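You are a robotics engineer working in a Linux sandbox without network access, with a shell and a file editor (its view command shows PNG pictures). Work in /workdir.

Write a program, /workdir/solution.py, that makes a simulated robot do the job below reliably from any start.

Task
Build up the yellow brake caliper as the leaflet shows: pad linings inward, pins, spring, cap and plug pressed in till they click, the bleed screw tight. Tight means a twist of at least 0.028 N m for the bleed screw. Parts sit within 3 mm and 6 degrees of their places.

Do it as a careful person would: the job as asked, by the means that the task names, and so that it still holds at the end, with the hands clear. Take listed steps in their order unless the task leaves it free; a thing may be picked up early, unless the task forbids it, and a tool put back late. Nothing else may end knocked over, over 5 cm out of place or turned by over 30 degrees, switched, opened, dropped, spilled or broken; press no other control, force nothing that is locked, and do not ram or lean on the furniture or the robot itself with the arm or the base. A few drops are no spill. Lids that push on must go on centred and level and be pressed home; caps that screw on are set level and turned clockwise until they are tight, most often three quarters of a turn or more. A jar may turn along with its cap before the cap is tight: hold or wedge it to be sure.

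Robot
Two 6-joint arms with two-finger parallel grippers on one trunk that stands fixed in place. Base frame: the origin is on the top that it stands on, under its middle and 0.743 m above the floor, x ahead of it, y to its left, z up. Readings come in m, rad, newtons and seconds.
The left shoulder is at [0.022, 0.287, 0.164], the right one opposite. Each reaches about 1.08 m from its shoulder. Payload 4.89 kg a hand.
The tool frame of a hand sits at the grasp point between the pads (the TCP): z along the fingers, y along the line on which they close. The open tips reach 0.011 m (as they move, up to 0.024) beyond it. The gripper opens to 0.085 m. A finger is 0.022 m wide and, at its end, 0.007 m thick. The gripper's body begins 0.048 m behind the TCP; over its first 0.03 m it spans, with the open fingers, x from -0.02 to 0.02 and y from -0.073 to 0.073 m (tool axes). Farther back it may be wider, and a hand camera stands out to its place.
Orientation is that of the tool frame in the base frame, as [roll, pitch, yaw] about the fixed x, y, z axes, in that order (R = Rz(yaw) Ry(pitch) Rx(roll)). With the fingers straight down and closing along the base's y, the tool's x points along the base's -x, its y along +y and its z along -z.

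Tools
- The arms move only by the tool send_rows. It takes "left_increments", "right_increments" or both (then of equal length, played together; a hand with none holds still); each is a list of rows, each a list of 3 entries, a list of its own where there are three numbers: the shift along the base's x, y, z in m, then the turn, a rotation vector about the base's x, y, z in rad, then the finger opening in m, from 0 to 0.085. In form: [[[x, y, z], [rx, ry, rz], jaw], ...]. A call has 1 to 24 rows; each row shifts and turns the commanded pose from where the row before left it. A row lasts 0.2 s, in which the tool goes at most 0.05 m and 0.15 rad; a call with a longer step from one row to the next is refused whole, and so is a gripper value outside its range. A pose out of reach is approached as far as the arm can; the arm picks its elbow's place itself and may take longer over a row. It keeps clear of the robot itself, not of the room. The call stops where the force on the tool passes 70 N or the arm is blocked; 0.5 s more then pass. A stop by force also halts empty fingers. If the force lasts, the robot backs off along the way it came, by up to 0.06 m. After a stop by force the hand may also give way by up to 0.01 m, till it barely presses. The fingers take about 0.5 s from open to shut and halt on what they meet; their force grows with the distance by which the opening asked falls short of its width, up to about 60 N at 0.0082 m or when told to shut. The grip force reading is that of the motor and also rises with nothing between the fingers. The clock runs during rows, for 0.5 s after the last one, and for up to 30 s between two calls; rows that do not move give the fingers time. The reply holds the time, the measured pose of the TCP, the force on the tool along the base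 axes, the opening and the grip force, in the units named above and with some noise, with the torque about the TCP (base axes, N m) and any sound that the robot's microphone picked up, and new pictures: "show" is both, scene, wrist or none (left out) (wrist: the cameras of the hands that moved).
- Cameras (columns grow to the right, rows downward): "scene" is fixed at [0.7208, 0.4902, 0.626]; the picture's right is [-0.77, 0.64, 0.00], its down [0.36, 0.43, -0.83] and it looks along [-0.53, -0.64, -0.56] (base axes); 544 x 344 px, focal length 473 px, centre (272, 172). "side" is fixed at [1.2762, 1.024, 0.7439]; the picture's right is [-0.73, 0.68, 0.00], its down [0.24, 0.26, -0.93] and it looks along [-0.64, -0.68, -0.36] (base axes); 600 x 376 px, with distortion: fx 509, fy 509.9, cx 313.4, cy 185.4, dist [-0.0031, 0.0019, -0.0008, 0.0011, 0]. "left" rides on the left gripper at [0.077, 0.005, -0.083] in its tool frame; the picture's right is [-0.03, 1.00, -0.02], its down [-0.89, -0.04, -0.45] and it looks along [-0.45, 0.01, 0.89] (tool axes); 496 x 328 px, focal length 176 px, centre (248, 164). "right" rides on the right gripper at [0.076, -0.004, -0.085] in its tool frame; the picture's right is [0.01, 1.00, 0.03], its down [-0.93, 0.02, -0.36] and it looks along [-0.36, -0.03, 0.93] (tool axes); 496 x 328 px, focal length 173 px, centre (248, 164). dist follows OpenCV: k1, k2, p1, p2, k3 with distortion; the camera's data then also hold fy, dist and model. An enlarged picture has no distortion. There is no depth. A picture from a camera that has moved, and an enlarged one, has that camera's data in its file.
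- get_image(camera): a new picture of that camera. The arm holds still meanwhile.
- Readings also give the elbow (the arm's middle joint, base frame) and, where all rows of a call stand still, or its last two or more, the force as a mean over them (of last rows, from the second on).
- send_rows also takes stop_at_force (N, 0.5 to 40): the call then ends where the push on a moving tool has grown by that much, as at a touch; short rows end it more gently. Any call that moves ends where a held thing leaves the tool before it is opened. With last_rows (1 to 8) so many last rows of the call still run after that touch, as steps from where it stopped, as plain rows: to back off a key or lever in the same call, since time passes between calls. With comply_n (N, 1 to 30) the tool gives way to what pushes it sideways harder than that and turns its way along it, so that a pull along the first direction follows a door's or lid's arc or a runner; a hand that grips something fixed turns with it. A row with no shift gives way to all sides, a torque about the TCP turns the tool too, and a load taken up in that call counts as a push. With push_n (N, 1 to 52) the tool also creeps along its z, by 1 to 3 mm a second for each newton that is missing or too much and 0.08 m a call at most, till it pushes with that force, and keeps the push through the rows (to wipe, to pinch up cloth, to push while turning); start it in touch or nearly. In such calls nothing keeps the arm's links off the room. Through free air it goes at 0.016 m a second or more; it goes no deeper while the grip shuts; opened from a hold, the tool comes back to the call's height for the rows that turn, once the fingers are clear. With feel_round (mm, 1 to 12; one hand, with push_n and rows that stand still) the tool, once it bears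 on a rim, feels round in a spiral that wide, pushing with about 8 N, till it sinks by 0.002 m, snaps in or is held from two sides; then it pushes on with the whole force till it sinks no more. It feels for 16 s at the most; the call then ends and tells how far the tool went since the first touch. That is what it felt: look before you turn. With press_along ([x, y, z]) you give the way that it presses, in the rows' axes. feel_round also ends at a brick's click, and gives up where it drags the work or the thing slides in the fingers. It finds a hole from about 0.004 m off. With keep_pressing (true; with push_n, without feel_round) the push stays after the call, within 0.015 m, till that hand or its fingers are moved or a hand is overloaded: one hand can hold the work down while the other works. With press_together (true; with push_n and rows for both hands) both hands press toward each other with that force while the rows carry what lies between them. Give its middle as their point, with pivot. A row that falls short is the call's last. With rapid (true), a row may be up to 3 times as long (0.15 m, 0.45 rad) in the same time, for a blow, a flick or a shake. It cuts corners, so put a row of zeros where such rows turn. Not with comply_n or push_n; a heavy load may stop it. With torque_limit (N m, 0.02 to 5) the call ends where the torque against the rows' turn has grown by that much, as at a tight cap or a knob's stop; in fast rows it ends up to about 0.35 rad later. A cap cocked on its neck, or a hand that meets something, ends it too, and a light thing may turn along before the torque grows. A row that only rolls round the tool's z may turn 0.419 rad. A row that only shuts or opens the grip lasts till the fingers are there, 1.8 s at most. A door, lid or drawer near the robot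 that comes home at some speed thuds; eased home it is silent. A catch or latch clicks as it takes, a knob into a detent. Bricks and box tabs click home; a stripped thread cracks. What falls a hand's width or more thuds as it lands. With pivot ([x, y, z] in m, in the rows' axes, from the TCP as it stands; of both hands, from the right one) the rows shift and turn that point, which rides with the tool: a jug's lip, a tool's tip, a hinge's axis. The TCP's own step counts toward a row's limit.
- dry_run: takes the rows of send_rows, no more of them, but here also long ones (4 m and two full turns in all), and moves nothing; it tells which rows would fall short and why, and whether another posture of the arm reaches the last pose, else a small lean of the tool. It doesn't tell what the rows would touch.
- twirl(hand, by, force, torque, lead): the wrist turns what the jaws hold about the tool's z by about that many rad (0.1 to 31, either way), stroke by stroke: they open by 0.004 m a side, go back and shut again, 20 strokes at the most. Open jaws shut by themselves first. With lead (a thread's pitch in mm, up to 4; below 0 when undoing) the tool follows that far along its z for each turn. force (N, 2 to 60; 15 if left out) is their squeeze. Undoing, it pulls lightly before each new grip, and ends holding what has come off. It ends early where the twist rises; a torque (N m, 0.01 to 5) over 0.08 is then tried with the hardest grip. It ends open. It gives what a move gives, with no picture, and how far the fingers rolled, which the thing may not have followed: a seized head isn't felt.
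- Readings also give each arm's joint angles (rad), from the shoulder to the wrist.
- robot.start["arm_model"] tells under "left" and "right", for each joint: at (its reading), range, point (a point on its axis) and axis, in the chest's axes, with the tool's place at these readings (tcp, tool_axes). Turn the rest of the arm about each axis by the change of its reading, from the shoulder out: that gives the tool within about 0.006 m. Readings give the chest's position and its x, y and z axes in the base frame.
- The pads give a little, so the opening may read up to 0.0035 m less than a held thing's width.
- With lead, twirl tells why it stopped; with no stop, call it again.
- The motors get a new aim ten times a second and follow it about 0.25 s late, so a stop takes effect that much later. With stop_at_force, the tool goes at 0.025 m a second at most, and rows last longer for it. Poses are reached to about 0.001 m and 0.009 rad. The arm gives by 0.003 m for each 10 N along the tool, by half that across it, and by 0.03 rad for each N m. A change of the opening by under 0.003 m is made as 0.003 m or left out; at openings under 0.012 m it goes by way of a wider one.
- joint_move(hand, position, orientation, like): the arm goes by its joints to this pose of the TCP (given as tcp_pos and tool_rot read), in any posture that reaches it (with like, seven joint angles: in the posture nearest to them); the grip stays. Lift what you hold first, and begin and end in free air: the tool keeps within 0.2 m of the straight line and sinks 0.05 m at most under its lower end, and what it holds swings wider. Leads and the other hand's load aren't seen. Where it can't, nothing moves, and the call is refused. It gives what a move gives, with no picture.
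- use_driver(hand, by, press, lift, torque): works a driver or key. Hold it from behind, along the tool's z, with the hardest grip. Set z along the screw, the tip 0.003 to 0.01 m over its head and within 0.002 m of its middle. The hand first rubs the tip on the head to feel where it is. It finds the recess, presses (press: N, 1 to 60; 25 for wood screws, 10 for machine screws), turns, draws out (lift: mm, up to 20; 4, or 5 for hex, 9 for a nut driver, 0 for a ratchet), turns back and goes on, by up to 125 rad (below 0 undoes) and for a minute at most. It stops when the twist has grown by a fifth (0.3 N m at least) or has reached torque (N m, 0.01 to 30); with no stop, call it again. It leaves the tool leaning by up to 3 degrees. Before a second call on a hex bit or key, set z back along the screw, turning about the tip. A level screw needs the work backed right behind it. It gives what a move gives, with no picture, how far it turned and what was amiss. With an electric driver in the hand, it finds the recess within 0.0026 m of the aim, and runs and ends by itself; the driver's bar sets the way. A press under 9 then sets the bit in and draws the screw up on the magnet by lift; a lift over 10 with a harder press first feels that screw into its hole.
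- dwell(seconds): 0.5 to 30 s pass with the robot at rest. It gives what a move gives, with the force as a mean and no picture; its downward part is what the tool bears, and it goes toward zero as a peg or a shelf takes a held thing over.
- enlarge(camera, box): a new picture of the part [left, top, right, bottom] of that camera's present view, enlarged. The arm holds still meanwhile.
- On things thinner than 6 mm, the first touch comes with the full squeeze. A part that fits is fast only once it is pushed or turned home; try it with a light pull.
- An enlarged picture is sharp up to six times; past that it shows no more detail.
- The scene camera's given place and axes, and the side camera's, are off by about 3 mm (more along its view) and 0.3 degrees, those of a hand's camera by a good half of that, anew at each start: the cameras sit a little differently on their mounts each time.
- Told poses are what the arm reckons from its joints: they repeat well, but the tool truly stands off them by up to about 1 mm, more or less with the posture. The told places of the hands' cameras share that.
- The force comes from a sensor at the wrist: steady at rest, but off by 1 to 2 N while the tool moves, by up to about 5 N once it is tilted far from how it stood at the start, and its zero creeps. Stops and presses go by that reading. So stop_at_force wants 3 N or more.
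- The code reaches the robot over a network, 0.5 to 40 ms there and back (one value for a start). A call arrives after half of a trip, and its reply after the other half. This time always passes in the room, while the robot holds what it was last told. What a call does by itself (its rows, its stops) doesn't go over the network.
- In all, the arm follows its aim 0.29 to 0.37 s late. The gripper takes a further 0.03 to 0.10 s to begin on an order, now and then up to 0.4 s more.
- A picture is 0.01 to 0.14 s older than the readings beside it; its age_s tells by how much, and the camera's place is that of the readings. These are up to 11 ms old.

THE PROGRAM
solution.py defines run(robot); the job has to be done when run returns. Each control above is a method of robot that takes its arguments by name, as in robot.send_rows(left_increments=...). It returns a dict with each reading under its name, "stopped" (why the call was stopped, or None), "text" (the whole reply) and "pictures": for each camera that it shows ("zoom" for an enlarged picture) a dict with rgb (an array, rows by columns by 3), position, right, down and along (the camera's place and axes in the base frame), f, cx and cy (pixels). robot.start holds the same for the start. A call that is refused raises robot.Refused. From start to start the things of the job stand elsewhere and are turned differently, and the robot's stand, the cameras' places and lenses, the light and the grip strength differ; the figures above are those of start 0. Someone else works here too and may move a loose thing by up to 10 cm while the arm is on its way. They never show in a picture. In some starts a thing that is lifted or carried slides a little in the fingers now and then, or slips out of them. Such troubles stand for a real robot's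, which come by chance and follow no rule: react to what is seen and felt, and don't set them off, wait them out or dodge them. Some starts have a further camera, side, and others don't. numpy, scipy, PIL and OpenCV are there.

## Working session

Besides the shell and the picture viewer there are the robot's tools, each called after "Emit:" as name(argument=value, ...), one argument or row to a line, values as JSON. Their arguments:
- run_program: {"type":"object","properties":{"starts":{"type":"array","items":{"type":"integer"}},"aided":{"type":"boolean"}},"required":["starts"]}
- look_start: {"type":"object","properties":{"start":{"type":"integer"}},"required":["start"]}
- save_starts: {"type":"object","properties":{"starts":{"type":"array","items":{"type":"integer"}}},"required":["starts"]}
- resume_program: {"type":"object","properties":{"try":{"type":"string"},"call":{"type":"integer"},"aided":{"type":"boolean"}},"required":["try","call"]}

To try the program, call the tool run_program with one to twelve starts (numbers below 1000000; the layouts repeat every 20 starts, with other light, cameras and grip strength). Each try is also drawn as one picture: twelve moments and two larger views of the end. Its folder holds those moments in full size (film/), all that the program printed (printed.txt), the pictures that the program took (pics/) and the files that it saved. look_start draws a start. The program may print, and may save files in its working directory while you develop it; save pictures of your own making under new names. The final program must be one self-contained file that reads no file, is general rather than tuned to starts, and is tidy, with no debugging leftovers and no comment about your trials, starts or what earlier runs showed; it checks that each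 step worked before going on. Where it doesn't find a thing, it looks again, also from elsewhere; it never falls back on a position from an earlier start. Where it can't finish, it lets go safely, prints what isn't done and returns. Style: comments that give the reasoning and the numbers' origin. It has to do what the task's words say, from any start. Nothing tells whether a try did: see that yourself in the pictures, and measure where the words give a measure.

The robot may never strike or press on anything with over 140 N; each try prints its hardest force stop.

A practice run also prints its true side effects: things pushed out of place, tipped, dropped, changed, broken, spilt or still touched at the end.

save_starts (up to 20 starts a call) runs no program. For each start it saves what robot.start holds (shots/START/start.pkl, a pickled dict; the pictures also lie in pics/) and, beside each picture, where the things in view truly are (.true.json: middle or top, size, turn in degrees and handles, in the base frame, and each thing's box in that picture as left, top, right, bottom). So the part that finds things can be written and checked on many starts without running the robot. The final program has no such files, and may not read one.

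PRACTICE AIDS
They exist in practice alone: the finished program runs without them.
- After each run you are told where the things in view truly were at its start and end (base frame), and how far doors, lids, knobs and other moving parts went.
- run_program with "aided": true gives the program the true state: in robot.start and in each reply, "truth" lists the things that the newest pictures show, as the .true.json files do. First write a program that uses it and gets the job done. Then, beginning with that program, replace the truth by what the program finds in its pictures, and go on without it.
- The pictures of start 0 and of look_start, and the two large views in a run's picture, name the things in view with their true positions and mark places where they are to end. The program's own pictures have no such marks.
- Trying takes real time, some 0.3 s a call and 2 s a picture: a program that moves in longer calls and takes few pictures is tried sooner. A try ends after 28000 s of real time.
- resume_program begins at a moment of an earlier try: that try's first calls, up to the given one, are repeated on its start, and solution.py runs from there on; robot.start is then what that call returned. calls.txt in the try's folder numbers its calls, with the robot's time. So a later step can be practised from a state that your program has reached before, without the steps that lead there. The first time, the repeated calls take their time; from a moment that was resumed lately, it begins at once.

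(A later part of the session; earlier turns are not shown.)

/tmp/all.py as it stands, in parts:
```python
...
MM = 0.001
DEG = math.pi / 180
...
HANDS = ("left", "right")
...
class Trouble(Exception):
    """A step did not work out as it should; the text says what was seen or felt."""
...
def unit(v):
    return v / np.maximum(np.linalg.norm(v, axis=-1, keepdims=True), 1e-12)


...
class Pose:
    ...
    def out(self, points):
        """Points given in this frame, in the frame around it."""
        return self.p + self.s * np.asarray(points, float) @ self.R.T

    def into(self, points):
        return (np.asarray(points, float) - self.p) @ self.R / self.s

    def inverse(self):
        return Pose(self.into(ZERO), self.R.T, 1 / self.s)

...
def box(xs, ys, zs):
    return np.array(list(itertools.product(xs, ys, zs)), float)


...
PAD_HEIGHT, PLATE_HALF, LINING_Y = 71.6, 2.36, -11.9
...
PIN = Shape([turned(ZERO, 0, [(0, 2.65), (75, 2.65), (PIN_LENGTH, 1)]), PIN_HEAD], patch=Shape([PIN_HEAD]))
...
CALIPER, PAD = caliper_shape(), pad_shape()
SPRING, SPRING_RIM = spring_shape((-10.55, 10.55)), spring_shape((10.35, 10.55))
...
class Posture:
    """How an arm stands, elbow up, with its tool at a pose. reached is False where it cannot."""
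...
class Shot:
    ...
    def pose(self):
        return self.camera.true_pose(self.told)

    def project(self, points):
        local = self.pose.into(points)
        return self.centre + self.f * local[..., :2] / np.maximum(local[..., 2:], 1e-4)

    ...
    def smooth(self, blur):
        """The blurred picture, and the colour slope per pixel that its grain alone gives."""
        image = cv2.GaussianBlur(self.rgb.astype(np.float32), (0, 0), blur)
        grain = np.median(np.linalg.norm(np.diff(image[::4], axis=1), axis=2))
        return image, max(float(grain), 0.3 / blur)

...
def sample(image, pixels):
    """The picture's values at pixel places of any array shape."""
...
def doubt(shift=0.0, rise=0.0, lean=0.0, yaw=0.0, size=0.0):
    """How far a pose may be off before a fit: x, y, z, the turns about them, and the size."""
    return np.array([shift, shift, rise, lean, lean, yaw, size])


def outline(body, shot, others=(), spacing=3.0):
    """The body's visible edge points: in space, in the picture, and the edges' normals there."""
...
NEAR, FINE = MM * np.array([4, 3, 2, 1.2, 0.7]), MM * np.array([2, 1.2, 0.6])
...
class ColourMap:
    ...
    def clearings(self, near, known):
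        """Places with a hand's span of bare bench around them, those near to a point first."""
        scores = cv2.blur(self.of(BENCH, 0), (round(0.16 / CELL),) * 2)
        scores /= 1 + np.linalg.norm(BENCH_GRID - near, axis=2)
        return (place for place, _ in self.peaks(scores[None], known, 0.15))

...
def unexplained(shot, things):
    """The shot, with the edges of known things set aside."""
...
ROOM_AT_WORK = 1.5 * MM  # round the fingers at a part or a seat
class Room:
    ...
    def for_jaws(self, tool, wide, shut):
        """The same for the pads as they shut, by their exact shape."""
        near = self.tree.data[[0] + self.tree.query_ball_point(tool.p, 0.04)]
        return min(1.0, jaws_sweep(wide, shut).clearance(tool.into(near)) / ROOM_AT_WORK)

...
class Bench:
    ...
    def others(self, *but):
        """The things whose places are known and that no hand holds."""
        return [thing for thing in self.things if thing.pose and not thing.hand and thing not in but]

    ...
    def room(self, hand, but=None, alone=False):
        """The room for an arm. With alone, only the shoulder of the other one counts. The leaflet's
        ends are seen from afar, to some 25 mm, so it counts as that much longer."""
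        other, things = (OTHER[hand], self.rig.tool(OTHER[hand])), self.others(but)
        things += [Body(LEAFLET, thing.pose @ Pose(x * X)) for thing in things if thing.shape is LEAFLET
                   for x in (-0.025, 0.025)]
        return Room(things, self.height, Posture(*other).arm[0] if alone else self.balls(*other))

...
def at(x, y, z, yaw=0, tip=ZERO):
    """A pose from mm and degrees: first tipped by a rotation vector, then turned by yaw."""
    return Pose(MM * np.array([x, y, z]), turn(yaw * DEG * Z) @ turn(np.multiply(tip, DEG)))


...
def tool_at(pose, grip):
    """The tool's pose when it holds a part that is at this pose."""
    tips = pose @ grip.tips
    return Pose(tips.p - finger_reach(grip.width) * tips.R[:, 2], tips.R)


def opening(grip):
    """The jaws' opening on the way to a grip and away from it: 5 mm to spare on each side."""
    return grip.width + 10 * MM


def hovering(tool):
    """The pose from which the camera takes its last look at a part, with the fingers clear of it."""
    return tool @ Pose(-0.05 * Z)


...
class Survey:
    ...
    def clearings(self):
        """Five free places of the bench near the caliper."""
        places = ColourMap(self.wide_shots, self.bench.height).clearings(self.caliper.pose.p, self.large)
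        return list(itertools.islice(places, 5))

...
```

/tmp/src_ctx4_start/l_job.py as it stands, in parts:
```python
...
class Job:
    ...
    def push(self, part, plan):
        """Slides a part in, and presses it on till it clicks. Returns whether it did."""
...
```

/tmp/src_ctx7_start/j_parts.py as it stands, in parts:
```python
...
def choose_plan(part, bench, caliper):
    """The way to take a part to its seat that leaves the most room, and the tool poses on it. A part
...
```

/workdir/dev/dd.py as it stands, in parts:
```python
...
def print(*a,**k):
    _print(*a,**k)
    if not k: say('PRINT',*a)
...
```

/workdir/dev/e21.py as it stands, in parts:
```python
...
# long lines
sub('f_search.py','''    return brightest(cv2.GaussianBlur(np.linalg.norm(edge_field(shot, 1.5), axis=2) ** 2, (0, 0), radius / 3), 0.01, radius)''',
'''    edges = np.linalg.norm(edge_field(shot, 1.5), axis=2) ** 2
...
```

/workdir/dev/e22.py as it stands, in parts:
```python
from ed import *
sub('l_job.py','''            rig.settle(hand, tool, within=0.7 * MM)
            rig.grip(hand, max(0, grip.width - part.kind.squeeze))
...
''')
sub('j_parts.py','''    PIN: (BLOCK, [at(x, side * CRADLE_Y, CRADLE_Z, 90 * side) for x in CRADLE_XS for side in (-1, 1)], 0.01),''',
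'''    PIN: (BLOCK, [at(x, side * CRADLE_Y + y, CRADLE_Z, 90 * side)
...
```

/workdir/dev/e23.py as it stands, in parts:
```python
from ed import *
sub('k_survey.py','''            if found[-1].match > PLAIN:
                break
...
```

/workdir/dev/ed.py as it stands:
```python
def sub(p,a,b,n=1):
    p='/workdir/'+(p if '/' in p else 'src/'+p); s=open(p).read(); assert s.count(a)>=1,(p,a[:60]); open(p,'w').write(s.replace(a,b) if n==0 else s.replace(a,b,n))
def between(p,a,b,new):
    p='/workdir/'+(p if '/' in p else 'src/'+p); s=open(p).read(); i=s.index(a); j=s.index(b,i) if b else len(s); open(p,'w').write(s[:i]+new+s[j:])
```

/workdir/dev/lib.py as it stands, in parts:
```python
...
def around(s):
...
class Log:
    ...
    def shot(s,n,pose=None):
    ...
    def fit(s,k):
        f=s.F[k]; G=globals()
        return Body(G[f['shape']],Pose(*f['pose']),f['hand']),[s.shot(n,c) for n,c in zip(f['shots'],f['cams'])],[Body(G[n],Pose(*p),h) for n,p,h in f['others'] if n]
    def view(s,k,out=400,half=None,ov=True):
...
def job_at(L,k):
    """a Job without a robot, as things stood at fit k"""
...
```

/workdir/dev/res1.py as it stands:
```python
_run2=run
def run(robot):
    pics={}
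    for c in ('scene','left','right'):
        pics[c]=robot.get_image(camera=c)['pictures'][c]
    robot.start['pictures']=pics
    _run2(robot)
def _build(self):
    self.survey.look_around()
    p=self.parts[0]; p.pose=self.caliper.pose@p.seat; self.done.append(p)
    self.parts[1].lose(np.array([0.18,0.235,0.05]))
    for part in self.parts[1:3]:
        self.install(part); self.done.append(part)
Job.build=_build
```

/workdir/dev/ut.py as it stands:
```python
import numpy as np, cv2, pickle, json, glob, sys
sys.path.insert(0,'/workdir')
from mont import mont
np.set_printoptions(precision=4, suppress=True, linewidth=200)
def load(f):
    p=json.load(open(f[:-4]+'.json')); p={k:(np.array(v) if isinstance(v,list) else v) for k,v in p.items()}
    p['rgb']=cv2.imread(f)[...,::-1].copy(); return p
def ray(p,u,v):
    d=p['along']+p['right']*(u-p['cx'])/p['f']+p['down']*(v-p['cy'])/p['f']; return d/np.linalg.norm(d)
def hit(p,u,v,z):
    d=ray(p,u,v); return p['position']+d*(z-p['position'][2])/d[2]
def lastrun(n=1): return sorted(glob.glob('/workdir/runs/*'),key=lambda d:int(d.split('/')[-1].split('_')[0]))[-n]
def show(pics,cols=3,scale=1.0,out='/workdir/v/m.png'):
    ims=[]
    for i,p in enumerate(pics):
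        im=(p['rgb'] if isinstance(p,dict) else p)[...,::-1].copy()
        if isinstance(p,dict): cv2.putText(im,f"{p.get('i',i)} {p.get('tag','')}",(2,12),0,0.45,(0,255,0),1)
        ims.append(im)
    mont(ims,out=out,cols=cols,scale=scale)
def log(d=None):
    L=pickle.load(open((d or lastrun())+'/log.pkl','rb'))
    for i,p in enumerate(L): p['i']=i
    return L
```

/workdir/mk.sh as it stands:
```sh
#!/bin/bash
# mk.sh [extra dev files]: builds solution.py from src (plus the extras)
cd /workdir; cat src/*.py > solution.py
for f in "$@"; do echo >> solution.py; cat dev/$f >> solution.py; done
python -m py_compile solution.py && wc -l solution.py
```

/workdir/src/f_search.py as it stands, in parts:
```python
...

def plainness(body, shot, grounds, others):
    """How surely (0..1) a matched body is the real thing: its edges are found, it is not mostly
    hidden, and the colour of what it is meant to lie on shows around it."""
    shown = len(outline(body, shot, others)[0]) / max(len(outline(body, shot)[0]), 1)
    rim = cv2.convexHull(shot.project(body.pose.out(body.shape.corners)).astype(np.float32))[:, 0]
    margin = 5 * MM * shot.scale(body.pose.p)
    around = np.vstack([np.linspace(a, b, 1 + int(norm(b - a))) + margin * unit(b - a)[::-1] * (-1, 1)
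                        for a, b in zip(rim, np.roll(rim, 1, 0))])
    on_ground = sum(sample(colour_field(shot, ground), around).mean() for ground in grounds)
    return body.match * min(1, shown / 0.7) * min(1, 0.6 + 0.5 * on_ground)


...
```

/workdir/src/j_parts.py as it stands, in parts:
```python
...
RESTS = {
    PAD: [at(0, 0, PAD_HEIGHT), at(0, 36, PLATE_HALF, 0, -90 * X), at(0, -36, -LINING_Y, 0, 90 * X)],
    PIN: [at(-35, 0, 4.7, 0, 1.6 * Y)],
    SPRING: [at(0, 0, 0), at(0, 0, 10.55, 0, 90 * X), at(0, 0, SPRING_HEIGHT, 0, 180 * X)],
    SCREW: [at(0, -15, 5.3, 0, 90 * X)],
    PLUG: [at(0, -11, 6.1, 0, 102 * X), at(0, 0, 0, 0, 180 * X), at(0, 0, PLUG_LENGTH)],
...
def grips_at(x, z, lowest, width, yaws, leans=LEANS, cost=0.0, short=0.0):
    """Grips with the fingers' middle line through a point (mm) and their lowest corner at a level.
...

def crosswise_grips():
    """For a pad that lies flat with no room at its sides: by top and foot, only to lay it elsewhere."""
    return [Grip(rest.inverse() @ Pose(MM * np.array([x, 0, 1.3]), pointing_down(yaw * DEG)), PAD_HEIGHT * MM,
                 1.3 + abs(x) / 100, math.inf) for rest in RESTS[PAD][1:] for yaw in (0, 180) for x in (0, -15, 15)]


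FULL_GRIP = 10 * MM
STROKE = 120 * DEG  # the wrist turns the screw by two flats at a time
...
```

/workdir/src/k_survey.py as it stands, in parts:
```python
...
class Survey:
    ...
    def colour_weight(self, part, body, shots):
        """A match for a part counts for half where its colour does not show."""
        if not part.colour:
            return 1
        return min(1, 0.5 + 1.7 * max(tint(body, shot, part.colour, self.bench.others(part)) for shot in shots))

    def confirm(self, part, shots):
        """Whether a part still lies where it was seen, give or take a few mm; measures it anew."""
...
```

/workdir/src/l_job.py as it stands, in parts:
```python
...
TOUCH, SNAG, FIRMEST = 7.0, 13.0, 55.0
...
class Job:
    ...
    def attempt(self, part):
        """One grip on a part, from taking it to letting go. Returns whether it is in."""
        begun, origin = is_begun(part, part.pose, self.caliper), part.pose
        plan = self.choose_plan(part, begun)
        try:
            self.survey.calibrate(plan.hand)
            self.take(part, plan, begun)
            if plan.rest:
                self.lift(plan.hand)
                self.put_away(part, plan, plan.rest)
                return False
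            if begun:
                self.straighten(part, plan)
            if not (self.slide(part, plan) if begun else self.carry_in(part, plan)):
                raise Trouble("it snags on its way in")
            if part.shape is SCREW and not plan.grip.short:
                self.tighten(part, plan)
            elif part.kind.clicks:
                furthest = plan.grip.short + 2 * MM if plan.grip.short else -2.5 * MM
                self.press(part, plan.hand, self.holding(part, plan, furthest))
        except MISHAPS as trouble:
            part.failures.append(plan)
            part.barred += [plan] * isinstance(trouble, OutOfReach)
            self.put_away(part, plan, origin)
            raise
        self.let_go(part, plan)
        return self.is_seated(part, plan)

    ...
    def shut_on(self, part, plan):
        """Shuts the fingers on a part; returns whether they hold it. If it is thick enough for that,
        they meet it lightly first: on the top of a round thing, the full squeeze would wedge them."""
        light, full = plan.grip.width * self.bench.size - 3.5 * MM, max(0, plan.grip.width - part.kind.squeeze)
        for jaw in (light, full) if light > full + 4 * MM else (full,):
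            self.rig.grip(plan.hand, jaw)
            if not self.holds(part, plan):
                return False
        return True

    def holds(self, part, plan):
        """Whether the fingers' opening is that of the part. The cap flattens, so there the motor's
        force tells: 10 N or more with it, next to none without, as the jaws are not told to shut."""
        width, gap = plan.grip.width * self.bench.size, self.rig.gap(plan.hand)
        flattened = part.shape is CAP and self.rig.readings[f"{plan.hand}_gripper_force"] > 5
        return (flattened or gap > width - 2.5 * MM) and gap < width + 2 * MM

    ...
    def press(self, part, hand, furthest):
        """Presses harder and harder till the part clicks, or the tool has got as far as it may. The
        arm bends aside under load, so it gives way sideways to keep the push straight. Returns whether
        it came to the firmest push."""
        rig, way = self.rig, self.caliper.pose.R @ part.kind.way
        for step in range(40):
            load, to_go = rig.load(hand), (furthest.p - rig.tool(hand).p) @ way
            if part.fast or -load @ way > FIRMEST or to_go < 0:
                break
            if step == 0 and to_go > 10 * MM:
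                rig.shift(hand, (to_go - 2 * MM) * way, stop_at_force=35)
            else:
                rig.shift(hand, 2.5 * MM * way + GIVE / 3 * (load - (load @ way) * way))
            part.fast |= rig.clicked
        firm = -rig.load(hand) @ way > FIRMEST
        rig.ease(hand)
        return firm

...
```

```bash
cd /workdir/dev && python - <<'E'
from ed import *
sub('l_job.py','''            if not self.holds(part, plan):
                raise Trouble("it slipped out of the fingers")
            if part.fast or self.to_go''','''            if not self.holds(part, plan):
                if part.shape is PIN and rig.gap(hand) > 3 * MM:
                    return True  # a weak grip has slid off its head, so it has to be pressed on from behind
                raise Trouble("it slipped out of the fingers")
            if part.fast or self.to_go''')
sub('l_job.py','''            elif part.kind.clicks:
                furthest''','''            elif part.kind.clicks and self.holds(part, plan):
                furthest''')
sub('l_job.py','''        """Presses harder and harder till the part clicks, or the tool has got as far as it may. The
        arm bends aside under load, so it gives way sideways to keep the push straight. Returns whether
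        it came to the firmest push."""
        rig, way = self.rig, self.caliper.pose.R @ part.kind.way
''','''        """Presses harder and harder till the part clicks, the tool has got as far as it may, or the
        fingers slide off a pin's head. The arm bends aside under load, so it gives way sideways to
        keep the push straight. Returns whether it came to the firmest push."""
        rig, way, gap = self.rig, self.caliper.pose.R @ part.kind.way, self.rig.gap(hand)
''')
sub('l_job.py','''            if part.fast or -load @ way > FIRMEST or to_go < 0:
''','''            if part.fast or -load @ way > FIRMEST or to_go < 0 or part.shape is PIN and rig.gap(hand) < gap - 2.5 * MM:
''')
E
cat > t61.py <<'E'
from lib import *
import time
L=Log('060_start335')
show(L.view(345,500,0.09),2)
for k in (345,):
  J,part,b=job_at(L,k)
  part.pose=b.pose
  print(part.name,b.pose.out(PAD.middle),[c.round(2).tolist() for c in J.survey.clearings()])
  for g in part.kind.grips:
    tl=tool_at(part.pose,g)
    if tl.lean>100*DEG:
        for h in HANDS:
            r=J.bench.room(h,but=part,alone=True)
            v=(r.around(Posture(h,tl),opening(g),ROOM_AT_WORK),r.around(Posture(h,hovering(tl)),opening(g),ROOM_AT_WORK),r.for_jaws(tl,opening(g),g.width))
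            if min(v)>-3 and v[1]>0: print('  ',h,'lean',round(180-tl.lean/DEG),'cost',round(g.cost,2),'w',round(g.width*1000,1),np.round(v,2),(part.pose@g.tips).p)
E
python t61.py
```

```text
back pad [ 0.2792 -0.2627  0.0176] [[0.54, -0.19, 0.0], [0.55, -0.01, 0.0], [0.51, -0.34, 0.0], [0.4, -0.44, 0.0], [0.2, -0.28, 0.0]]
```

View /workdir/v/m.png

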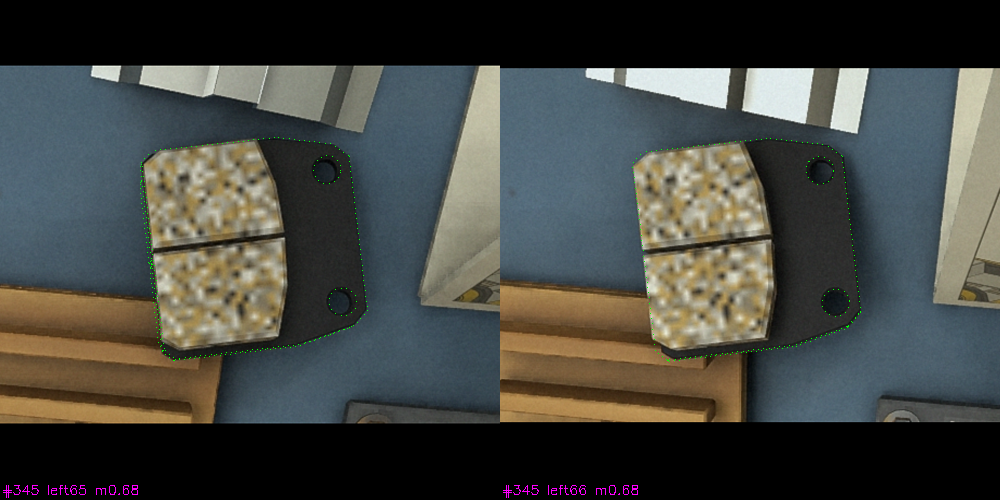

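```bash
cd /workdir/dev && cat > t65.py <<'E'
from lib import *
def ratio(b,sh,o):
    eye=unit(b.pose.into(sh.pose.p)-PAD.middle); y=PLATE_HALF if eye[1]>0 else LINING_Y
    lo=b.pose.out(MM*box(range(-24,25,4),[y],range(-62,-39,4))); hi=b.pose.out(MM*box(range(-12,13,4),[0],range(-14,-3,2)))
    v=[np.median(sample(sh.smooth(0.7)[0],sh.project(p))) for p in (lo,hi)]
    return round(eye[1],2),np.round(v),round((v[0]+4)/(v[1]+4),2)
for d in sorted(glob.glob('/workdir/runs/05[0-9]_*')+glob.glob('/workdir/runs/060_*')):
    if not os.path.exists(d+'/log.pkl'): continue
    L=Log(d); ks=[k for k,f in enumerate(L.F) if f['shape']=='PAD' and f['caller']=='<lambda>' and not f['hand']]
    if not ks: continue
    k=max(ks[:200],key=lambda k:L.F[k]['match']); b,shots,o=L.fit(k)
    print(d[-12:],k,round(L.F[k]['match'],2),[ratio(b,s,o) for s in shots])
L=Log('060_start335'); J,part,b=job_at(L,345); _,shots,o=L.fit(345); shots=[unexplained(s,o) for s in shots]
b.pose=b.pose@at(0,0,0,180); print(fit(b,shots,doubt(5*MM,5*MM,.2,.2),NEAR,o),b.pose.out(PAD.middle),b.pose.out(PAD.corners)[:,2].min()-J.bench.height)
part.pose=b.pose
for g in part.kind.grips:
    tl=tool_at(part.pose,g)
    if tl.lean>110*DEG:
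        for h in HANDS:
            r=J.bench.room(h,but=part,alone=True)
            v=(r.around(Posture(h,tl),opening(g),ROOM_AT_WORK),r.around(Posture(h,hovering(tl)),opening(g),ROOM_AT_WORK),r.for_jaws(tl,opening(g),g.width))
            if v[1]>0: print('  ',h,'lean',round(180-tl.lean/DEG),'cost',round(g.cost,2),'w',round(g.width*1000,1),np.round(v,2),(part.pose@g.tips).p)
E
python t65.py; f=../runs/060_start335/trace.txt; grep "^ 159.8" $f | grep "m0.[5-9]" | cut -c1-130 | head -3
```

```text
/050_start61 273 0.42 [(np.float64(0.95), array([93., 85.], dtype=float32), np.float32(1.09)), (np.float64(0.98), array([99., 93.], dtype=float32), np.float32(1.05))]
/050_start62 377 0.65 [(np.float64(0.97), array([30., 29.], dtype=float32), np.float32(1.06)), (np.float64(0.98), array([33., 31.], dtype=float32), np.float32(1.07))]
/050_start64 362 0.84 [(np.float64(1.0), array([ 84., 115.], dtype=float32), np.float32(0.74)), (np.float64(0.94), array([114., 124.], dtype=float32), np.float32(0.92))]
/050_start67 175 0.83 [(np.float64(-0.95), array([187.,  59.], dtype=float32), np.float32(3.04)), (np.float64(-0.99), array([187.,  61.], dtype=float32), np.float32(2.95))]
/050_start68 197 0.79 [(np.float64(0.97), array([41., 38.], dtype=float32), np.float32(1.08)), (np.float64(0.99), array([46., 42.], dtype=float32), np.float32(1.08))]
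/050_start74 200 0.81 [(np.float64(0.98), array([55., 56.], dtype=float32), np.float32(0.97)), (np.float64(0.95), array([55., 56.], dtype=float32), np.float32(1.0))]
/050_start75 216 0.34 [(np.float64(0.93), array([ 94., 140.], dtype=float32), np.float32(0.68)), (np.float64(0.98), array([ 89., 133.], dtype=float32), np.float32(0.68))]
/050_start76 255 0.88 [(np.float64(0.95), array([53., 51.], dtype=float32), np.float32(1.02)), (np.float64(0.95), array([53., 52.], dtype=float32), np.float32(1.02))]
055_start273 112 0.7 [(np.float64(0.9), array([51., 50.], dtype=float32), np.float32(1.01)), (np.float64(0.99), array([47., 48.], dtype=float32), np.float32(0.97))]
057_start273 292 0.67 [(np.float64(0.94), array([53., 53.], dtype=float32), np.float32(1.0)), (np.float64(0.99), array([44., 46.], dtype=float32), np.float32(0.96))]
058_start273 107 0.68 [(np.float64(0.93), array([43., 44.], dtype=float32), np.float32(0.97)), (np.float64(0.97), array([39., 41.], dtype=float32), np.float32(0.95))]
059_start273 107 0.69 [(np.float64(0.93), array([43., 44.], dtype=float32), np.float32(0.97)), (np.float64(0.97), array([39., 41.], dtype=float32), np.float32(0.96))]
060_start335 344 0.68 [(np.float64(0.93), array([124.,  38.], dtype=float32), np.float32(3.05)), (np.float64(0.97), array([136.,  44.], dtype=float32), np.float32(2.94))]
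0.6258243816874198 [ 0.2763 -0.262   0.0233] 8.858864349798245e-05
 159.8  fit#179 <lambda> PAD [272.0, -226.5, 16.3] [-96.0, -20.6, 11.4] s1.017 d[-0.7, 5.5, 16.4] m0.59 n1468 ['le53', 'le54']
 159.8  fit#180 <lambda> PAD [272.0, -226.3, 16.2] [-94.3, -21.3, 11.2] s1.017 d[-3.1, 3.3, 9.0] m0.59 n1532 ['le53', 'le54']
 159.8  fit#181 <lambda> PAD [272.0, -226.3, 16.2] [-94.5, -21.3, 11.2] s1.017 d[-5.6, 0.9, 1.8] m0.61 n1535 ['le53', 'le54']
```

```bash
cd /workdir/dev && python - <<'E'
from ed import *
between('j_parts.py','def crosswise_grips():','FULL_GRIP = ','''def crosswise_grips():
    """For a pad that lies flat with no room at its sides: by top and foot, only to lay it elsewhere."""
    return [grip._replace(tips=rest.inverse() @ grip.tips) for rest in RESTS[PAD][1:] for x in (0, -15, 15)
            for grip in grips_at(x, 7, 1.3, PAD_HEIGHT, (0, 180), (0, -22, 22), 1.3 + abs(x) / 100, math.inf)]


''')
sub('k_survey.py','''        """A match for a part counts for half where its colour does not show."""
        if not part.colour:
            return 1
''','''        """A match for a part counts for half where its colour does not show."""
        if not part.colour:
            return 1
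        if part.shape is PAD and part.traces and any(wrong_face(body, shot) for shot in shots):
            return 0.5
''')
sub('f_search.py','''def plainness(''','''def wrong_face(pad, shot):
    """Whether a pad that is seen face on shows the other face, which has the same outline. The lining
    is three times as bright as the bare plate above it."""
    facing = unit(pad.pose.into(shot.pose.p) - PAD.middle)[1]
    patches = (pad.pose.out(MM * box(range(-14, 15, 4), [0], zs)) for zs in (range(-58, -41, 4), range(-14, -3, 2)))
    lower, upper = (np.median(sample(shot.smooth(0.7)[0], shot.project(patch))) for patch in patches)
    return abs(facing) > 0.8 and (lower > 1.7 * upper) == (facing > 0)


def plainness(''')
E
cat > t65.py <<'E'
from lib import *
import time
L=Log('060_start335'); J,part,b=job_at(L,181)
part.pose=b.pose; print([ (t.shape is SPRING, t.pose.p) for t in J.bench.others()])
for g in part.kind.grips:
    tl=tool_at(part.pose,g)
    if tl.lean>110*DEG:
        for h in HANDS:
            r=J.bench.room(h,but=part,alone=True)
            v=(r.around(Posture(h,tl),opening(g),ROOM_AT_WORK),r.around(Posture(h,hovering(tl)),opening(g),ROOM_AT_WORK),r.for_jaws(tl,opening(g),g.width))
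            if min(v)>-1.2: print('  ',h,'lean',round(180-tl.lean/DEG),'cost',round(g.cost,2),'w',round(g.width*1000,1),np.round(v,2),(part.pose@g.tips).p,tl.R[:,2].round(2))
part.seat=J.parts[1].seat; t=time.time()
try: p=J.choose_plan(part,False); print(p.hand,p.grip.cost,p.grip.short,p.rest and (p.rest.p,p.rest.lean/DEG),time.time()-t)
except Exception as e: print(repr(e))
E
python t65.py
```

```text
[(False, array([ 0.4112, -0.1136,  0.0026])), (False, array([ 0.2056,  0.0061, -0.0015])), (False, array([0.4341, 0.1737, 0.0028])), (False, array([ 0.3626, -0.3213,  0.0022])), (False, array([ 0.272 , -0.2263,  0.0162])), (False, array([ 0.3873, -0.1135,  0.1076]))]
   left lean 4 cost 1.67 w 71.6 [-0.01  1.    1.  ] [ 0.2903 -0.2598  0.0254] [ 0.   -0.07 -1.  ]
   left lean 4 cost 1.67 w 71.6 [-0.01  1.    1.  ] [ 0.2903 -0.2598  0.0254] [ 0.   -0.07 -1.  ]
   right lean 4 cost 1.67 w 71.6 [-0.01  1.    1.  ] [ 0.2903 -0.2598  0.0254] [ 0.   -0.07 -1.  ]
DeadEnd('neither hand has room to take it')
```

```bash
cd /workdir/dev && sed -i 's/for rest in RESTS\[PAD\]\[1:\] for x in (0, -15, 15)/for rest in RESTS[PAD][1:] for x in range(-16, 17, 8)/' ../src/j_parts.py && sed -i 's/min(v)>-1.2/min(v)>-2.5 and tl.lean>170*DEG/' t65.py && python t65.py | tail -n +2; awk 'length>120' ../src/*.py; tail -1 ../runs/060_start335/calls.txt; grep -n "def hand_balls" -A22 ../src/d_arm.py
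```

```text
   left lean 4 cost 1.68 w 71.6 [0.37 1.   1.  ] [ 0.2912 -0.2596  0.0258] [ 0.   -0.07 -1.  ]
   left lean 4 cost 1.68 w 71.6 [0.37 1.   1.  ] [ 0.2912 -0.2596  0.0258] [ 0.   -0.07 -1.  ]
   right lean 4 cost 1.68 w 71.6 [0.37 1.   1.  ] [ 0.2912 -0.2596  0.0258] [ 0.   -0.07 -1.  ]
right 1.68 inf (array([ 0.51  , -0.3054,  0.005 ]), 90.0) 6.0913474559783936
281 477.7 s send_rows
31:def hand_balls(gap):
32-    """In the tool frame: the camera with its bracket and the gripper's body, then the fingers."""
33-    half, tip = gap / MM / 2, finger_reach(gap) / MM
34-    body = [(85, 0, -97, 28), (55, 0, -120, 20), (-20, 0, -115, 20), (0, 0, -100, 38)]
35-    finger = [(0, 30, -75, 28), (0, 46 + half / 5, -55, 20), (0, half + 22, tip - 60, 18),
36-              (0, half + 12, tip - 40, 14), (0, half + 7, tip - 25, 10)]
37-    finger += [(x * side, half + y, tip - z, radius) for side in (-1, 1)
38-               for x, y, z, radius in ((4, 7, 12, 7), (6, 3.3, 4, 3.5))]
39-    return MM * np.array(body + finger + [(x, -y, z, radius) for x, y, z, radius in finger])
40-
41-
42-class Posture:
43-    """How an arm stands, elbow up, with its tool at a pose. reached is False where it cannot."""
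44-
45-    def __init__(self, hand, tool):
46-        self.hand, self.tool = hand, tool
47-        mirror = MIRROR[hand]
48-        across, along = tool.R[:, 0] * mirror, tool.R[:, 2] * mirror
49-        wrist = tool.p * mirror - TOOL_LENGTH * along - SHOULDER
50-        spread = math.hypot(wrist[0], wrist[1])
51-        self.swing = math.atan2(wrist[1], wrist[0]) - math.asin(min(1, WRIST_SIDE / (spread + 1e-9)))
52-        ahead = np.array([math.cos(self.swing), math.sin(self.swing), 0])
53-        aside = np.array([-ahead[1], ahead[0], 0])
```

```bash
cd /workdir && sed -i 's/\[0.18,0.235,0.05\]/[0.29,-0.27,0.05]/' dev/res1.py && ./mk.sh debug.py res1.py
```

```text
2434 solution.py
```

Emit:
resume_program(
  try="060_start335",
  call=281,
)

```text
start 335: the program ran to its end; ended at 806 s after 242 calls; force stops 0; side effects: none; picture: runs/061_start335/film.png
truly, at the start (base frame, m): caliper pad middle [0.393, -0.305, 0.05], turned 78.0 degrees; caliper pad middle [0.327, -0.29, 0.05], turned 78.0 degrees; pad pin middle [0.404, 0.104, 0.032], turned 60.0 degrees; pad pin middle [0.428, 0.146, 0.032], turned 60.0 degrees; pad spring middle [0.227, -0.276, 0.013], turned 74.0 degrees; bleed screw middle [0.41, 0.213, 0.024], turned 74.0 degrees; dust cap middle [0.462, 0.183, 0.027], turned -84.0 degrees; inlet plug middle [0.434, 0.255, 0.021], turned -110.0 degrees; small parts block middle [0.436, 0.17, 0.016], turned 60.0 degrees; pad rack middle [0.36, -0.298, 0.014], turned 78.0 degrees; leaflet middle [0.208, 0.006, 0.127], turned 89.0 degrees
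truly, at the end (base frame, m): caliper pad middle [0.392, -0.114, 0.069], turned 89.0 degrees; caliper pad middle [0.43, -0.115, 0.069], turned -91.0 degrees; pad pin middle [0.416, -0.138, 0.097], turned -91.0 degrees; pad pin middle [0.428, 0.146, 0.032], turned 60.0 degrees; pad spring middle [0.22, -0.276, 0.013], turned 82.0 degrees; bleed screw middle [0.41, 0.213, 0.024], turned 74.0 degrees; dust cap middle [0.462, 0.183, 0.027], turned -84.0 degrees; inlet plug middle [0.434, 0.255, 0.021], turned -110.0 degrees
front pad: neither hand has room to take it
first pin: it does not show where it was let go
real 566 s, cpu 112, 83 pictures, 210 MB
```

```bash
cd /workdir && f=runs/061_start335/trace.txt; grep "PRINT\|PLAN\|MEASURE" $f | cut -c1-110; n=$(grep -n "PLAN first pin" $f | head -1 | cut -d: -f1); m=$(grep -n "PRINT first pin" $f | head -1 | cut -d: -f1); sed -n "$n,${m}p" $f | grep -v "settled\|settle\| way " | sed "s/'head pan, tilt': \[[^]]*\]//; s/the force on the tool changed.*went//" | cut -c1-175 | tail -22
```

```text
 557.1 PRINT front pad: neither hand has room to take it
 588.5 PLAN front pad left  REST lean 94 cost 1.68 short inf [[1.05, 0.7, 0.04, -1.92], [0.87, 0.82, 0.02, 0.8
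 663.4 PLAN front pad right   lean 90 cost 1.20 short 0.033 [[-0.04, 0.44, 0.02, 1.53], [0.42, 0.45, 0.11, 0.4
 700.0 MEASURE front pad  [-0.3 -0.4 -0.3] 0.4
 704.7 PLAN first pin right   lean 0 cost 0.00 short 0.000 [[0.7, 0.62, 0.05, 1.25], [0.33, 0.47, 0.11, 0.35]]
 742.2 PRINT first pin: it does not show where it was let go
 754.6 PLAN first pin right   lean 2 cost 0.40 short 0.000 [[0.28, 0.55, 0.03, -2.87], [0.33, 0.47, 0.12, 0.35
 797.7 MEASURE first pin fast [0.2 0.  0.1] 0.2
 805.8 PRINT real 566 s, cpu 112, 83 pictures, 210 MB
 715.2 attempt take r 1 {'stop_at_force': 7.0} [444.7, 80.7, 48.6] F [0.4, 0.7, -0.2] gap 18.7 0.1 
 716.5 shut_on grip r 1  [444.7, 80.7, 48.3] F [0.1, 0.7, -0.1] gap 9.1 27.7 
 717.4 shut_on grip r 1  [444.7, 80.7, 48.3] F [-0.0, 0.5, -0.1] gap 9.1 28.1 
 719.1 carry_in lift r 5  [444.7, 80.2, 83.3] F [-0.1, 0.7, -0.9] gap 9.1 28.3 
 722.9 carry_in travel r 14  [546.1, -139.8, 145.7] F [0.1, 0.9, -0.3] gap 9.1 28.4 
 724.2 attempt carry_in r 1 {'stop_at_force': 7.0} [546.1, -139.7, 130.4] F [0.3, 0.8, -0.6] gap 9.1 27.8 
 724.2  fit#421 close_look CALIPER [410.3, -114.2, 1.0] [-0.1, -0.0, 88.9] s1.019 d[0.7, -0.1, -0.0] m0.63 n1032 ['ri70']
 724.2  fit#422 see_in_hand PIN [11.8, 0.1, 17.1] [-179.9, -0.0, 0.1] s1.019 d[-0.2, 0.1, 1.2] m0.56 n165 ['ri70']
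 725.7 attempt carry_in r 1 {'stop_at_force': 7.0} [546.9, -140.6, 114.8] F [0.4, 1.0, -0.4] gap 9.1 28.4 
 730.4 slide tare r 2  [546.7, -140.5, 115.0] F [0.2, 1.0, -0.5] gap 9.1 27.8 
 731.7 carry_in slide r 17 {'stop_at_force': 13.0} [543.4, -140.3, 116.1] F [-0.3, 1.1, -0.4] gap 9.1 27.9 {'stopped': "stopped in row 4 (right hand): the force on the tool ch
 733.0 carry_in slide r 17 {'stop_at_force': 13.0} [540.3, -140.3, 116.2] F [0.7, 0.9, -0.4] gap 9.1 28.0 {'stopped': "stopped in row 4 (right hand): the force on the tool cha
 734.2 carry_in slide r 16 {'stop_at_force': 13.0} [538.0, -140.3, 115.7] F [0.1, 0.9, -1.0] gap 9.1 27.8 {'stopped': "stopped in row 4 (right hand): the force on the tool cha
 735.6 carry_in slide r 16 {'stop_at_force': 13.0} [532.3, -140.0, 115.9] F [0.3, 0.6, -0.4] gap 9.1 28.0 {'stopped': "stopped in row 4 (right hand): the force on the tool cha
 736.9 carry_in slide r 15 {'stop_at_force': 13.0} [528.9, -140.1, 116.2] F [0.4, 0.9, -0.3] gap 9.1 27.3 {'stopped': "stopped in row 4 (right hand): the force on the tool cha
 738.2 carry_in slide r 14 {'stop_at_force': 13.0} [524.1, -140.0, 116.6] F [0.5, 1.2, -0.4] gap 9.1 28.2 {'stopped': "stopped in row 4 (right hand): the force on the tool cha
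 739.6 carry_in slide r 13 {'stop_at_force': 13.0} [518.8, -140.4, 115.8] F [-0.2, 0.7, 0.6] gap 5.7 17.6 {'stopped': "stopped in row 4 (right hand): the force on the tool cha
 740.7 let_go grip r 1  [519.7, -139.5, 115.9] F [0.1, 0.8, -0.3] gap 18.7 0.1 
 742.2 attempt let_go r 4  [519.9, -139.6, 165.3] F [0.2, 1.0, -0.7] gap 18.7 0.0 
 742.2  fit#423 close_look CALIPER [410.2, -114.2, 1.1] [-0.1, -0.0, 88.9] s1.019 d[-0.1, -0.1, 0.1] m0.72 n993 ['ri71']
 742.2  fit#424 close_look CALIPER [410.5, -114.5, 1.8] [-0.1, -0.0, 88.9] s1.019 d[0.3, -0.3, 0.7] m0.71 n1220 ['sc72']
 742.2 PRINT first pin: it does not show where it was let go
```

```bash
cd /workdir && ls && ls src && wc -l src/*.py && cat mk.sh && grep -n "def " src/*.py | head -200
```

```text
__pycache__
data
dev
mk.sh
mont.py
par.sh
pics
runs
shots
solution.py
src
src_bak10
src_bak11
start0
v
a_head.py
b_shape.py
c_models.py
d_arm.py
e_vision.py
f_search.py
g_rig.py
h_room.py
i_bench.py
j_parts.py
k_survey.py
l_job.py
   109 src/a_head.py
   113 src/b_shape.py
   158 src/c_models.py
   101 src/d_arm.py
   238 src/e_vision.py
   274 src/f_search.py
   144 src/g_rig.py
    91 src/h_room.py
   132 src/i_bench.py
   264 src/j_parts.py
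   334 src/k_survey.py
   395 src/l_job.py
  2353 total
#!/bin/bash
# mk.sh [extra dev files]: builds solution.py from src (plus the extras)
cd /workdir; cat src/*.py > solution.py
for f in "$@"; do echo >> solution.py; cat dev/$f >> solution.py; done
python -m py_compile solution.py && wc -l solution.py
src/a_head.py:47:def norm(v):
src/a_head.py:51:def unit(v):
src/a_head.py:55:def wrap(angle):
src/a_head.py:59:def turn(vector):
src/a_head.py:64:def turn_between(first, second):
src/a_head.py:72:    def __init__(self, p=ZERO, R=np.eye(3), s=1.0):
src/a_head.py:75:    def __matmul__(self, inner):
src/a_head.py:78:    def out(self, points):
src/a_head.py:82:    def into(self, points):
src/a_head.py:85:    def inverse(self):
src/a_head.py:88:    def shifted(self, by):
src/a_head.py:92:    def yaw(self):
src/a_head.py:96:    def lean(self):
src/a_head.py:101:def upright(p, yaw, s=1.0):
src/a_head.py:105:def pointing_down(yaw):
src/b_shape.py:5:def box(xs, ys, zs):
src/b_shape.py:9:def prism(outline, ys):
src/b_shape.py:14:def circle(centre, axis, radius, corners=32):
src/b_shape.py:23:def turned(centre, axis, profile, corners=32):
src/b_shape.py:29:def mirrored(outline):
src/b_shape.py:38:    def __init__(self, solids, loops=(), blinds=(), patch=None):
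src/b_shape.py:65:    def skin(self):
src/b_shape.py:75:    def clearance(self, points):
src/b_shape.py:79:    def hides(self, eye, points, grown=-0.05 * MM):
src/b_shape.py:99:    def edges(self, eye, spacing):
src/c_models.py:10:def caliper_shape():
src/c_models.py:11:    def wall(inset, top):
src/c_models.py:48:def pad_shape():
src/c_models.py:63:def rack_shape():
src/c_models.py:69:def block_shape():
src/c_models.py:80:def spring_shape(ys):
src/c_models.py:87:def leaflet_shape():
src/c_models.py:125:def finger_reach(gap):
src/c_models.py:131:def finger_outline(gap):
src/c_models.py:139:def jaws_sweep(wide, shut):
src/c_models.py:146:def gripper_shape(gap):
src/d_arm.py:14:def on_a_foot(points):
src/d_arm.py:19:def string(start, end, radius):
src/d_arm.py:31:def hand_balls(gap):
src/d_arm.py:45:    def __init__(self, hand, tool):
src/d_arm.py:71:    def arm(self):
src/d_arm.py:76:    def carried(self, balls):
src/d_arm.py:81:def held_out(hand, swing, reach, height, roll):
src/d_arm.py:87:def bearings(hand, tool):
src/d_arm.py:97:def gaps_between(balls, others):
src/e_vision.py:5:def tool_pose(readings, hand):
src/e_vision.py:14:    def __init__(self, name, picture):
src/e_vision.py:22:    def true_pose(self, told):
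src/e_vision.py:29:    def __init__(self, camera, picture, readings):
src/e_vision.py:52:    def pose(self):
src/e_vision.py:55:    def project(self, points):
src/e_vision.py:59:    def at_height(self, pixel, heights):
src/e_vision.py:64:    def inside(self, pixels, border=2):
src/e_vision.py:68:    def smooth(self, blur):
src/e_vision.py:74:    def shows(self, points, covers=(), own=None):
src/e_vision.py:88:    def scale(self, point):
src/e_vision.py:93:def sample(image, pixels):
src/e_vision.py:105:    def __init__(self, shape, pose, hand=None):
src/e_vision.py:110:    def pose_in(self, shot):
src/e_vision.py:114:def doubt(shift=0.0, rise=0.0, lean=0.0, yaw=0.0, size=0.0):
src/e_vision.py:119:def outline(body, shot, others=(), spacing=3.0):
src/e_vision.py:131:def nearest_edges(shot, pixels, normals, reach):
src/e_vision.py:154:def edge_equations(body, shot, others, reach):
src/e_vision.py:177:def fit(body, shots, doubts, reaches, others=(), calibrate=False, hinge=None):
src/e_vision.py:226:def judge(body, shots, others=(), slack=0.35 * MM):
src/f_search.py:22:def likeness(rgb, colour):
src/f_search.py:32:def balance(caliper, shots, others):
src/f_search.py:48:    def __init__(self, shots, bench):
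src/f_search.py:51:    def level(self, height):
src/f_search.py:64:    def of(self, colour, height):
src/f_search.py:73:    def specks(self, colour, known):
src/f_search.py:80:    def clearings(self, near, known):
src/f_search.py:86:    def peaks(self, scores, known, apart):
src/f_search.py:96:    def places(self, shape, colour, size, known):
src/f_search.py:107:        def mean_over(points, tint, yaw):
src/f_search.py:119:def edge_field(shot, blur):
src/f_search.py:131:def colour_field(shot, colour):
src/f_search.py:137:def blobs(shot, colour, breadth):
src/f_search.py:147:def strays(shot, radius):
src/f_search.py:153:def brightest(image, least, apart):
src/f_search.py:161:def unexplained(shot, things):
src/f_search.py:171:def face_points(shape, pose, shot, others):
src/f_search.py:178:def tint(body, shot, colour, others):
src/f_search.py:184:def wrong_face(pad, shot):
src/f_search.py:193:def plainness(body, shot, grounds, others):
src/f_search.py:205:def grid_step(shape):
src/f_search.py:210:def sweep(shape, poses, shots, reach, others=(), colour=None):
src/f_search.py:240:def spun(pose, angles):
src/f_search.py:245:def match_among(shape, poses, shots, reach, doubts, others=(), colour=None):
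src/f_search.py:253:def calibrated_fit(body, shots, doubts, others):
src/f_search.py:268:def right_way_round(body, shots, doubts, others=()):
src/g_rig.py:13:    def __init__(self, robot):
src/g_rig.py:24:    def ask(self, control, **arguments):
src/g_rig.py:31:    def call(self, control, **arguments):
src/g_rig.py:37:    def tool(self, hand):
src/g_rig.py:40:    def gap(self, hand):
src/g_rig.py:43:    def force(self, hand):
src/g_rig.py:46:    def tare(self, hand):
src/g_rig.py:50:    def load(self, hand):
src/g_rig.py:54:    def twist(self, hand):
src/g_rig.py:62:    def shot(self, name):
src/g_rig.py:65:    def close_ups(self, names, points, margin, covers=()):
src/g_rig.py:84:    def rows(self, hand, poses, pace=ROW_SHIFT, spin_pace=ROW_TURN):
src/g_rig.py:93:    def reaches(self, hand, poses):
src/g_rig.py:99:    def move(self, hand, *poses, pace=ROW_SHIFT, spin_pace=ROW_TURN, **limits):
src/g_rig.py:108:    def shift(self, hand, by, **options):
src/g_rig.py:111:    def roll(self, hand, angle, spin_pace, lead=0.0, **limits):
src/g_rig.py:116:    def ease(self, hand):
src/g_rig.py:124:    def stay(self, hand, rows, **options):
src/g_rig.py:127:    def grip(self, hand, jaw):
src/g_rig.py:131:    def settle(self, hand, pose, point=ZERO, within=0.5 * MM):
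src/h_room.py:12:    def __init__(self, things, bench, balls):
src/h_room.py:17:    def gaps(self, balls):
src/h_room.py:22:    def around(self, posture, jaw, at_fingers=ROOM_WANTED):
src/h_room.py:33:    def for_jaws(self, tool, wide, shut):
src/h_room.py:38:    def along(self, hand, path, jaw, load):
src/h_room.py:45:    def way(self, hand, start, goal, jaw, load, reaches):
src/h_room.py:75:def swung(hand, start, goal):
src/h_room.py:87:def parked(hand, swing):
src/i_bench.py:4:    def __init__(self, rig):
src/i_bench.py:10:    def others(self, *but):
src/i_bench.py:14:    def balls(self, hand, tool, first_limb=0):
src/i_bench.py:18:    def room(self, hand, but=None, alone=False):
src/i_bench.py:26:    def route(self, hand, goal):
src/i_bench.py:32:    def travel(self, hand, goal, route=None):
src/i_bench.py:45:    def swings(self, hand):
src/i_bench.py:50:        def gap(swing):
src/i_bench.py:57:    def parking(self, hand):
src/i_bench.py:66:        def best_for(poses):
src/i_bench.py:76:    def fold(self, hand):
src/i_bench.py:86:    def make_way(self, hand, poses):
src/i_bench.py:96:    def viewpoints(self, hand, place, aside=0.0):
src/i_bench.py:108:    def go_over(self, place):
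src/i_bench.py:110:        def effort(choice):
src/i_bench.py:126:    def look_at(self, place, span):
src/j_parts.py:17:def at(x, y, z, yaw=0, tip=ZERO):
src/j_parts.py:22:def tipped(pose, hinge, tip):
src/j_parts.py:39:def grips_at(x, z, lowest, width, yaws, leans=LEANS, cost=0.0, short=0.0):
src/j_parts.py:51:def pin_grips():
src/j_parts.py:65:def fallen_grips(shape, lowest, width, short, leans=(25, 35, 45, 90)):
src/j_parts.py:79:def crosswise_grips():
src/j_parts.py:129:    def __init__(self, name, kind, seat):
src/j_parts.py:138:    def colour(self):
src/j_parts.py:142:    def lose(self, place):
src/j_parts.py:145:    def trust(self, body):
src/j_parts.py:150:def tool_at(pose, grip):
src/j_parts.py:156:def opening(grip):
src/j_parts.py:161:def hovering(tool):
src/j_parts.py:175:def on_way(part, seat, caliper, back):
src/j_parts.py:186:def short_of_seat(part, pose, caliper):
src/j_parts.py:193:def is_begun(part, pose, caliper):
src/j_parts.py:199:def plans_to_seat(part, caliper):
src/j_parts.py:216:def resting_poses(part, places):
src/j_parts.py:224:def plans_to_lay_down(part, pose):
src/j_parts.py:232:def best_plan(part, plans, bench, begun):
src/j_parts.py:236:    def rating(hand, tool, grip):
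src/k_survey.py:16:    def __init__(self, bench, parts):
src/k_survey.py:25:    def look_around(self):
src/k_survey.py:40:    def candidates(self, shape, colour, count):
src/k_survey.py:46:    def is_near(self, place):
src/k_survey.py:49:    def find_upright(self, thing, colour):
src/k_survey.py:81:    def calibrate(self, hand):
src/k_survey.py:112:    def sort_out(self, holder, shots):
src/k_survey.py:131:    def best_of(self, part, poses, reach, shots):
src/k_survey.py:139:    def colour_weight(self, part, body, shots):
src/k_survey.py:147:    def confirm(self, part, shots):
src/k_survey.py:155:    def sites(self, part, shot):
src/k_survey.py:176:    def spot(self, part, shot):
src/k_survey.py:194:    def as_fallen(self, part, pose, eye):
src/k_survey.py:217:    def in_hole(self, part, shots, likely=()):
src/k_survey.py:223:    def settled(self, part, poses, shots):
src/k_survey.py:245:    def follow(self, holder, shots):
src/k_survey.py:258:    def places_for(self, part):
src/k_survey.py:269:    def find(self, part):
src/k_survey.py:299:    def tell_ends(self, cap):
src/k_survey.py:314:    def clearings(self):
src/k_survey.py:319:    def close_look(self, hand, points, margin=0.025):
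src/l_job.py:12:    def __init__(self, robot):
src/l_job.py:30:    def build(self):
src/l_job.py:36:    def install(self, part):
src/l_job.py:56:    def attempt(self, part):
src/l_job.py:84:    def choose_plan(self, part, begun):
src/l_job.py:86:        def to_seat(part):
src/l_job.py:98:    def take(self, part, plan, begun):
src/l_job.py:128:    def shut_on(self, part, plan):
src/l_job.py:138:    def holds(self, part, plan):
src/l_job.py:145:    def holding(self, part, plan, back, up=0.0):
src/l_job.py:150:    def lift(self, hand):
src/l_job.py:156:    def carry_in(self, part, plan):
src/l_job.py:178:    def to_go(self, part, plan):
src/l_job.py:182:    def along_way(self, part, plan, back):
src/l_job.py:188:    def straighten(self, part, plan):
src/l_job.py:193:    def see_in_hand(self, part, plan, shots, pose, lead):
src/l_job.py:214:    def slide(self, part, plan):
src/l_job.py:244:    def is_threaded(self, hand):
src/l_job.py:255:    def fingers_meet(self, hand, way):
src/l_job.py:260:    def press(self, part, hand, furthest):
src/l_job.py:278:    def thumb_home(self, part, plan):
src/l_job.py:301:    def tighten(self, screw, plan):
src/l_job.py:335:    def let_go(self, part, plan):
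```

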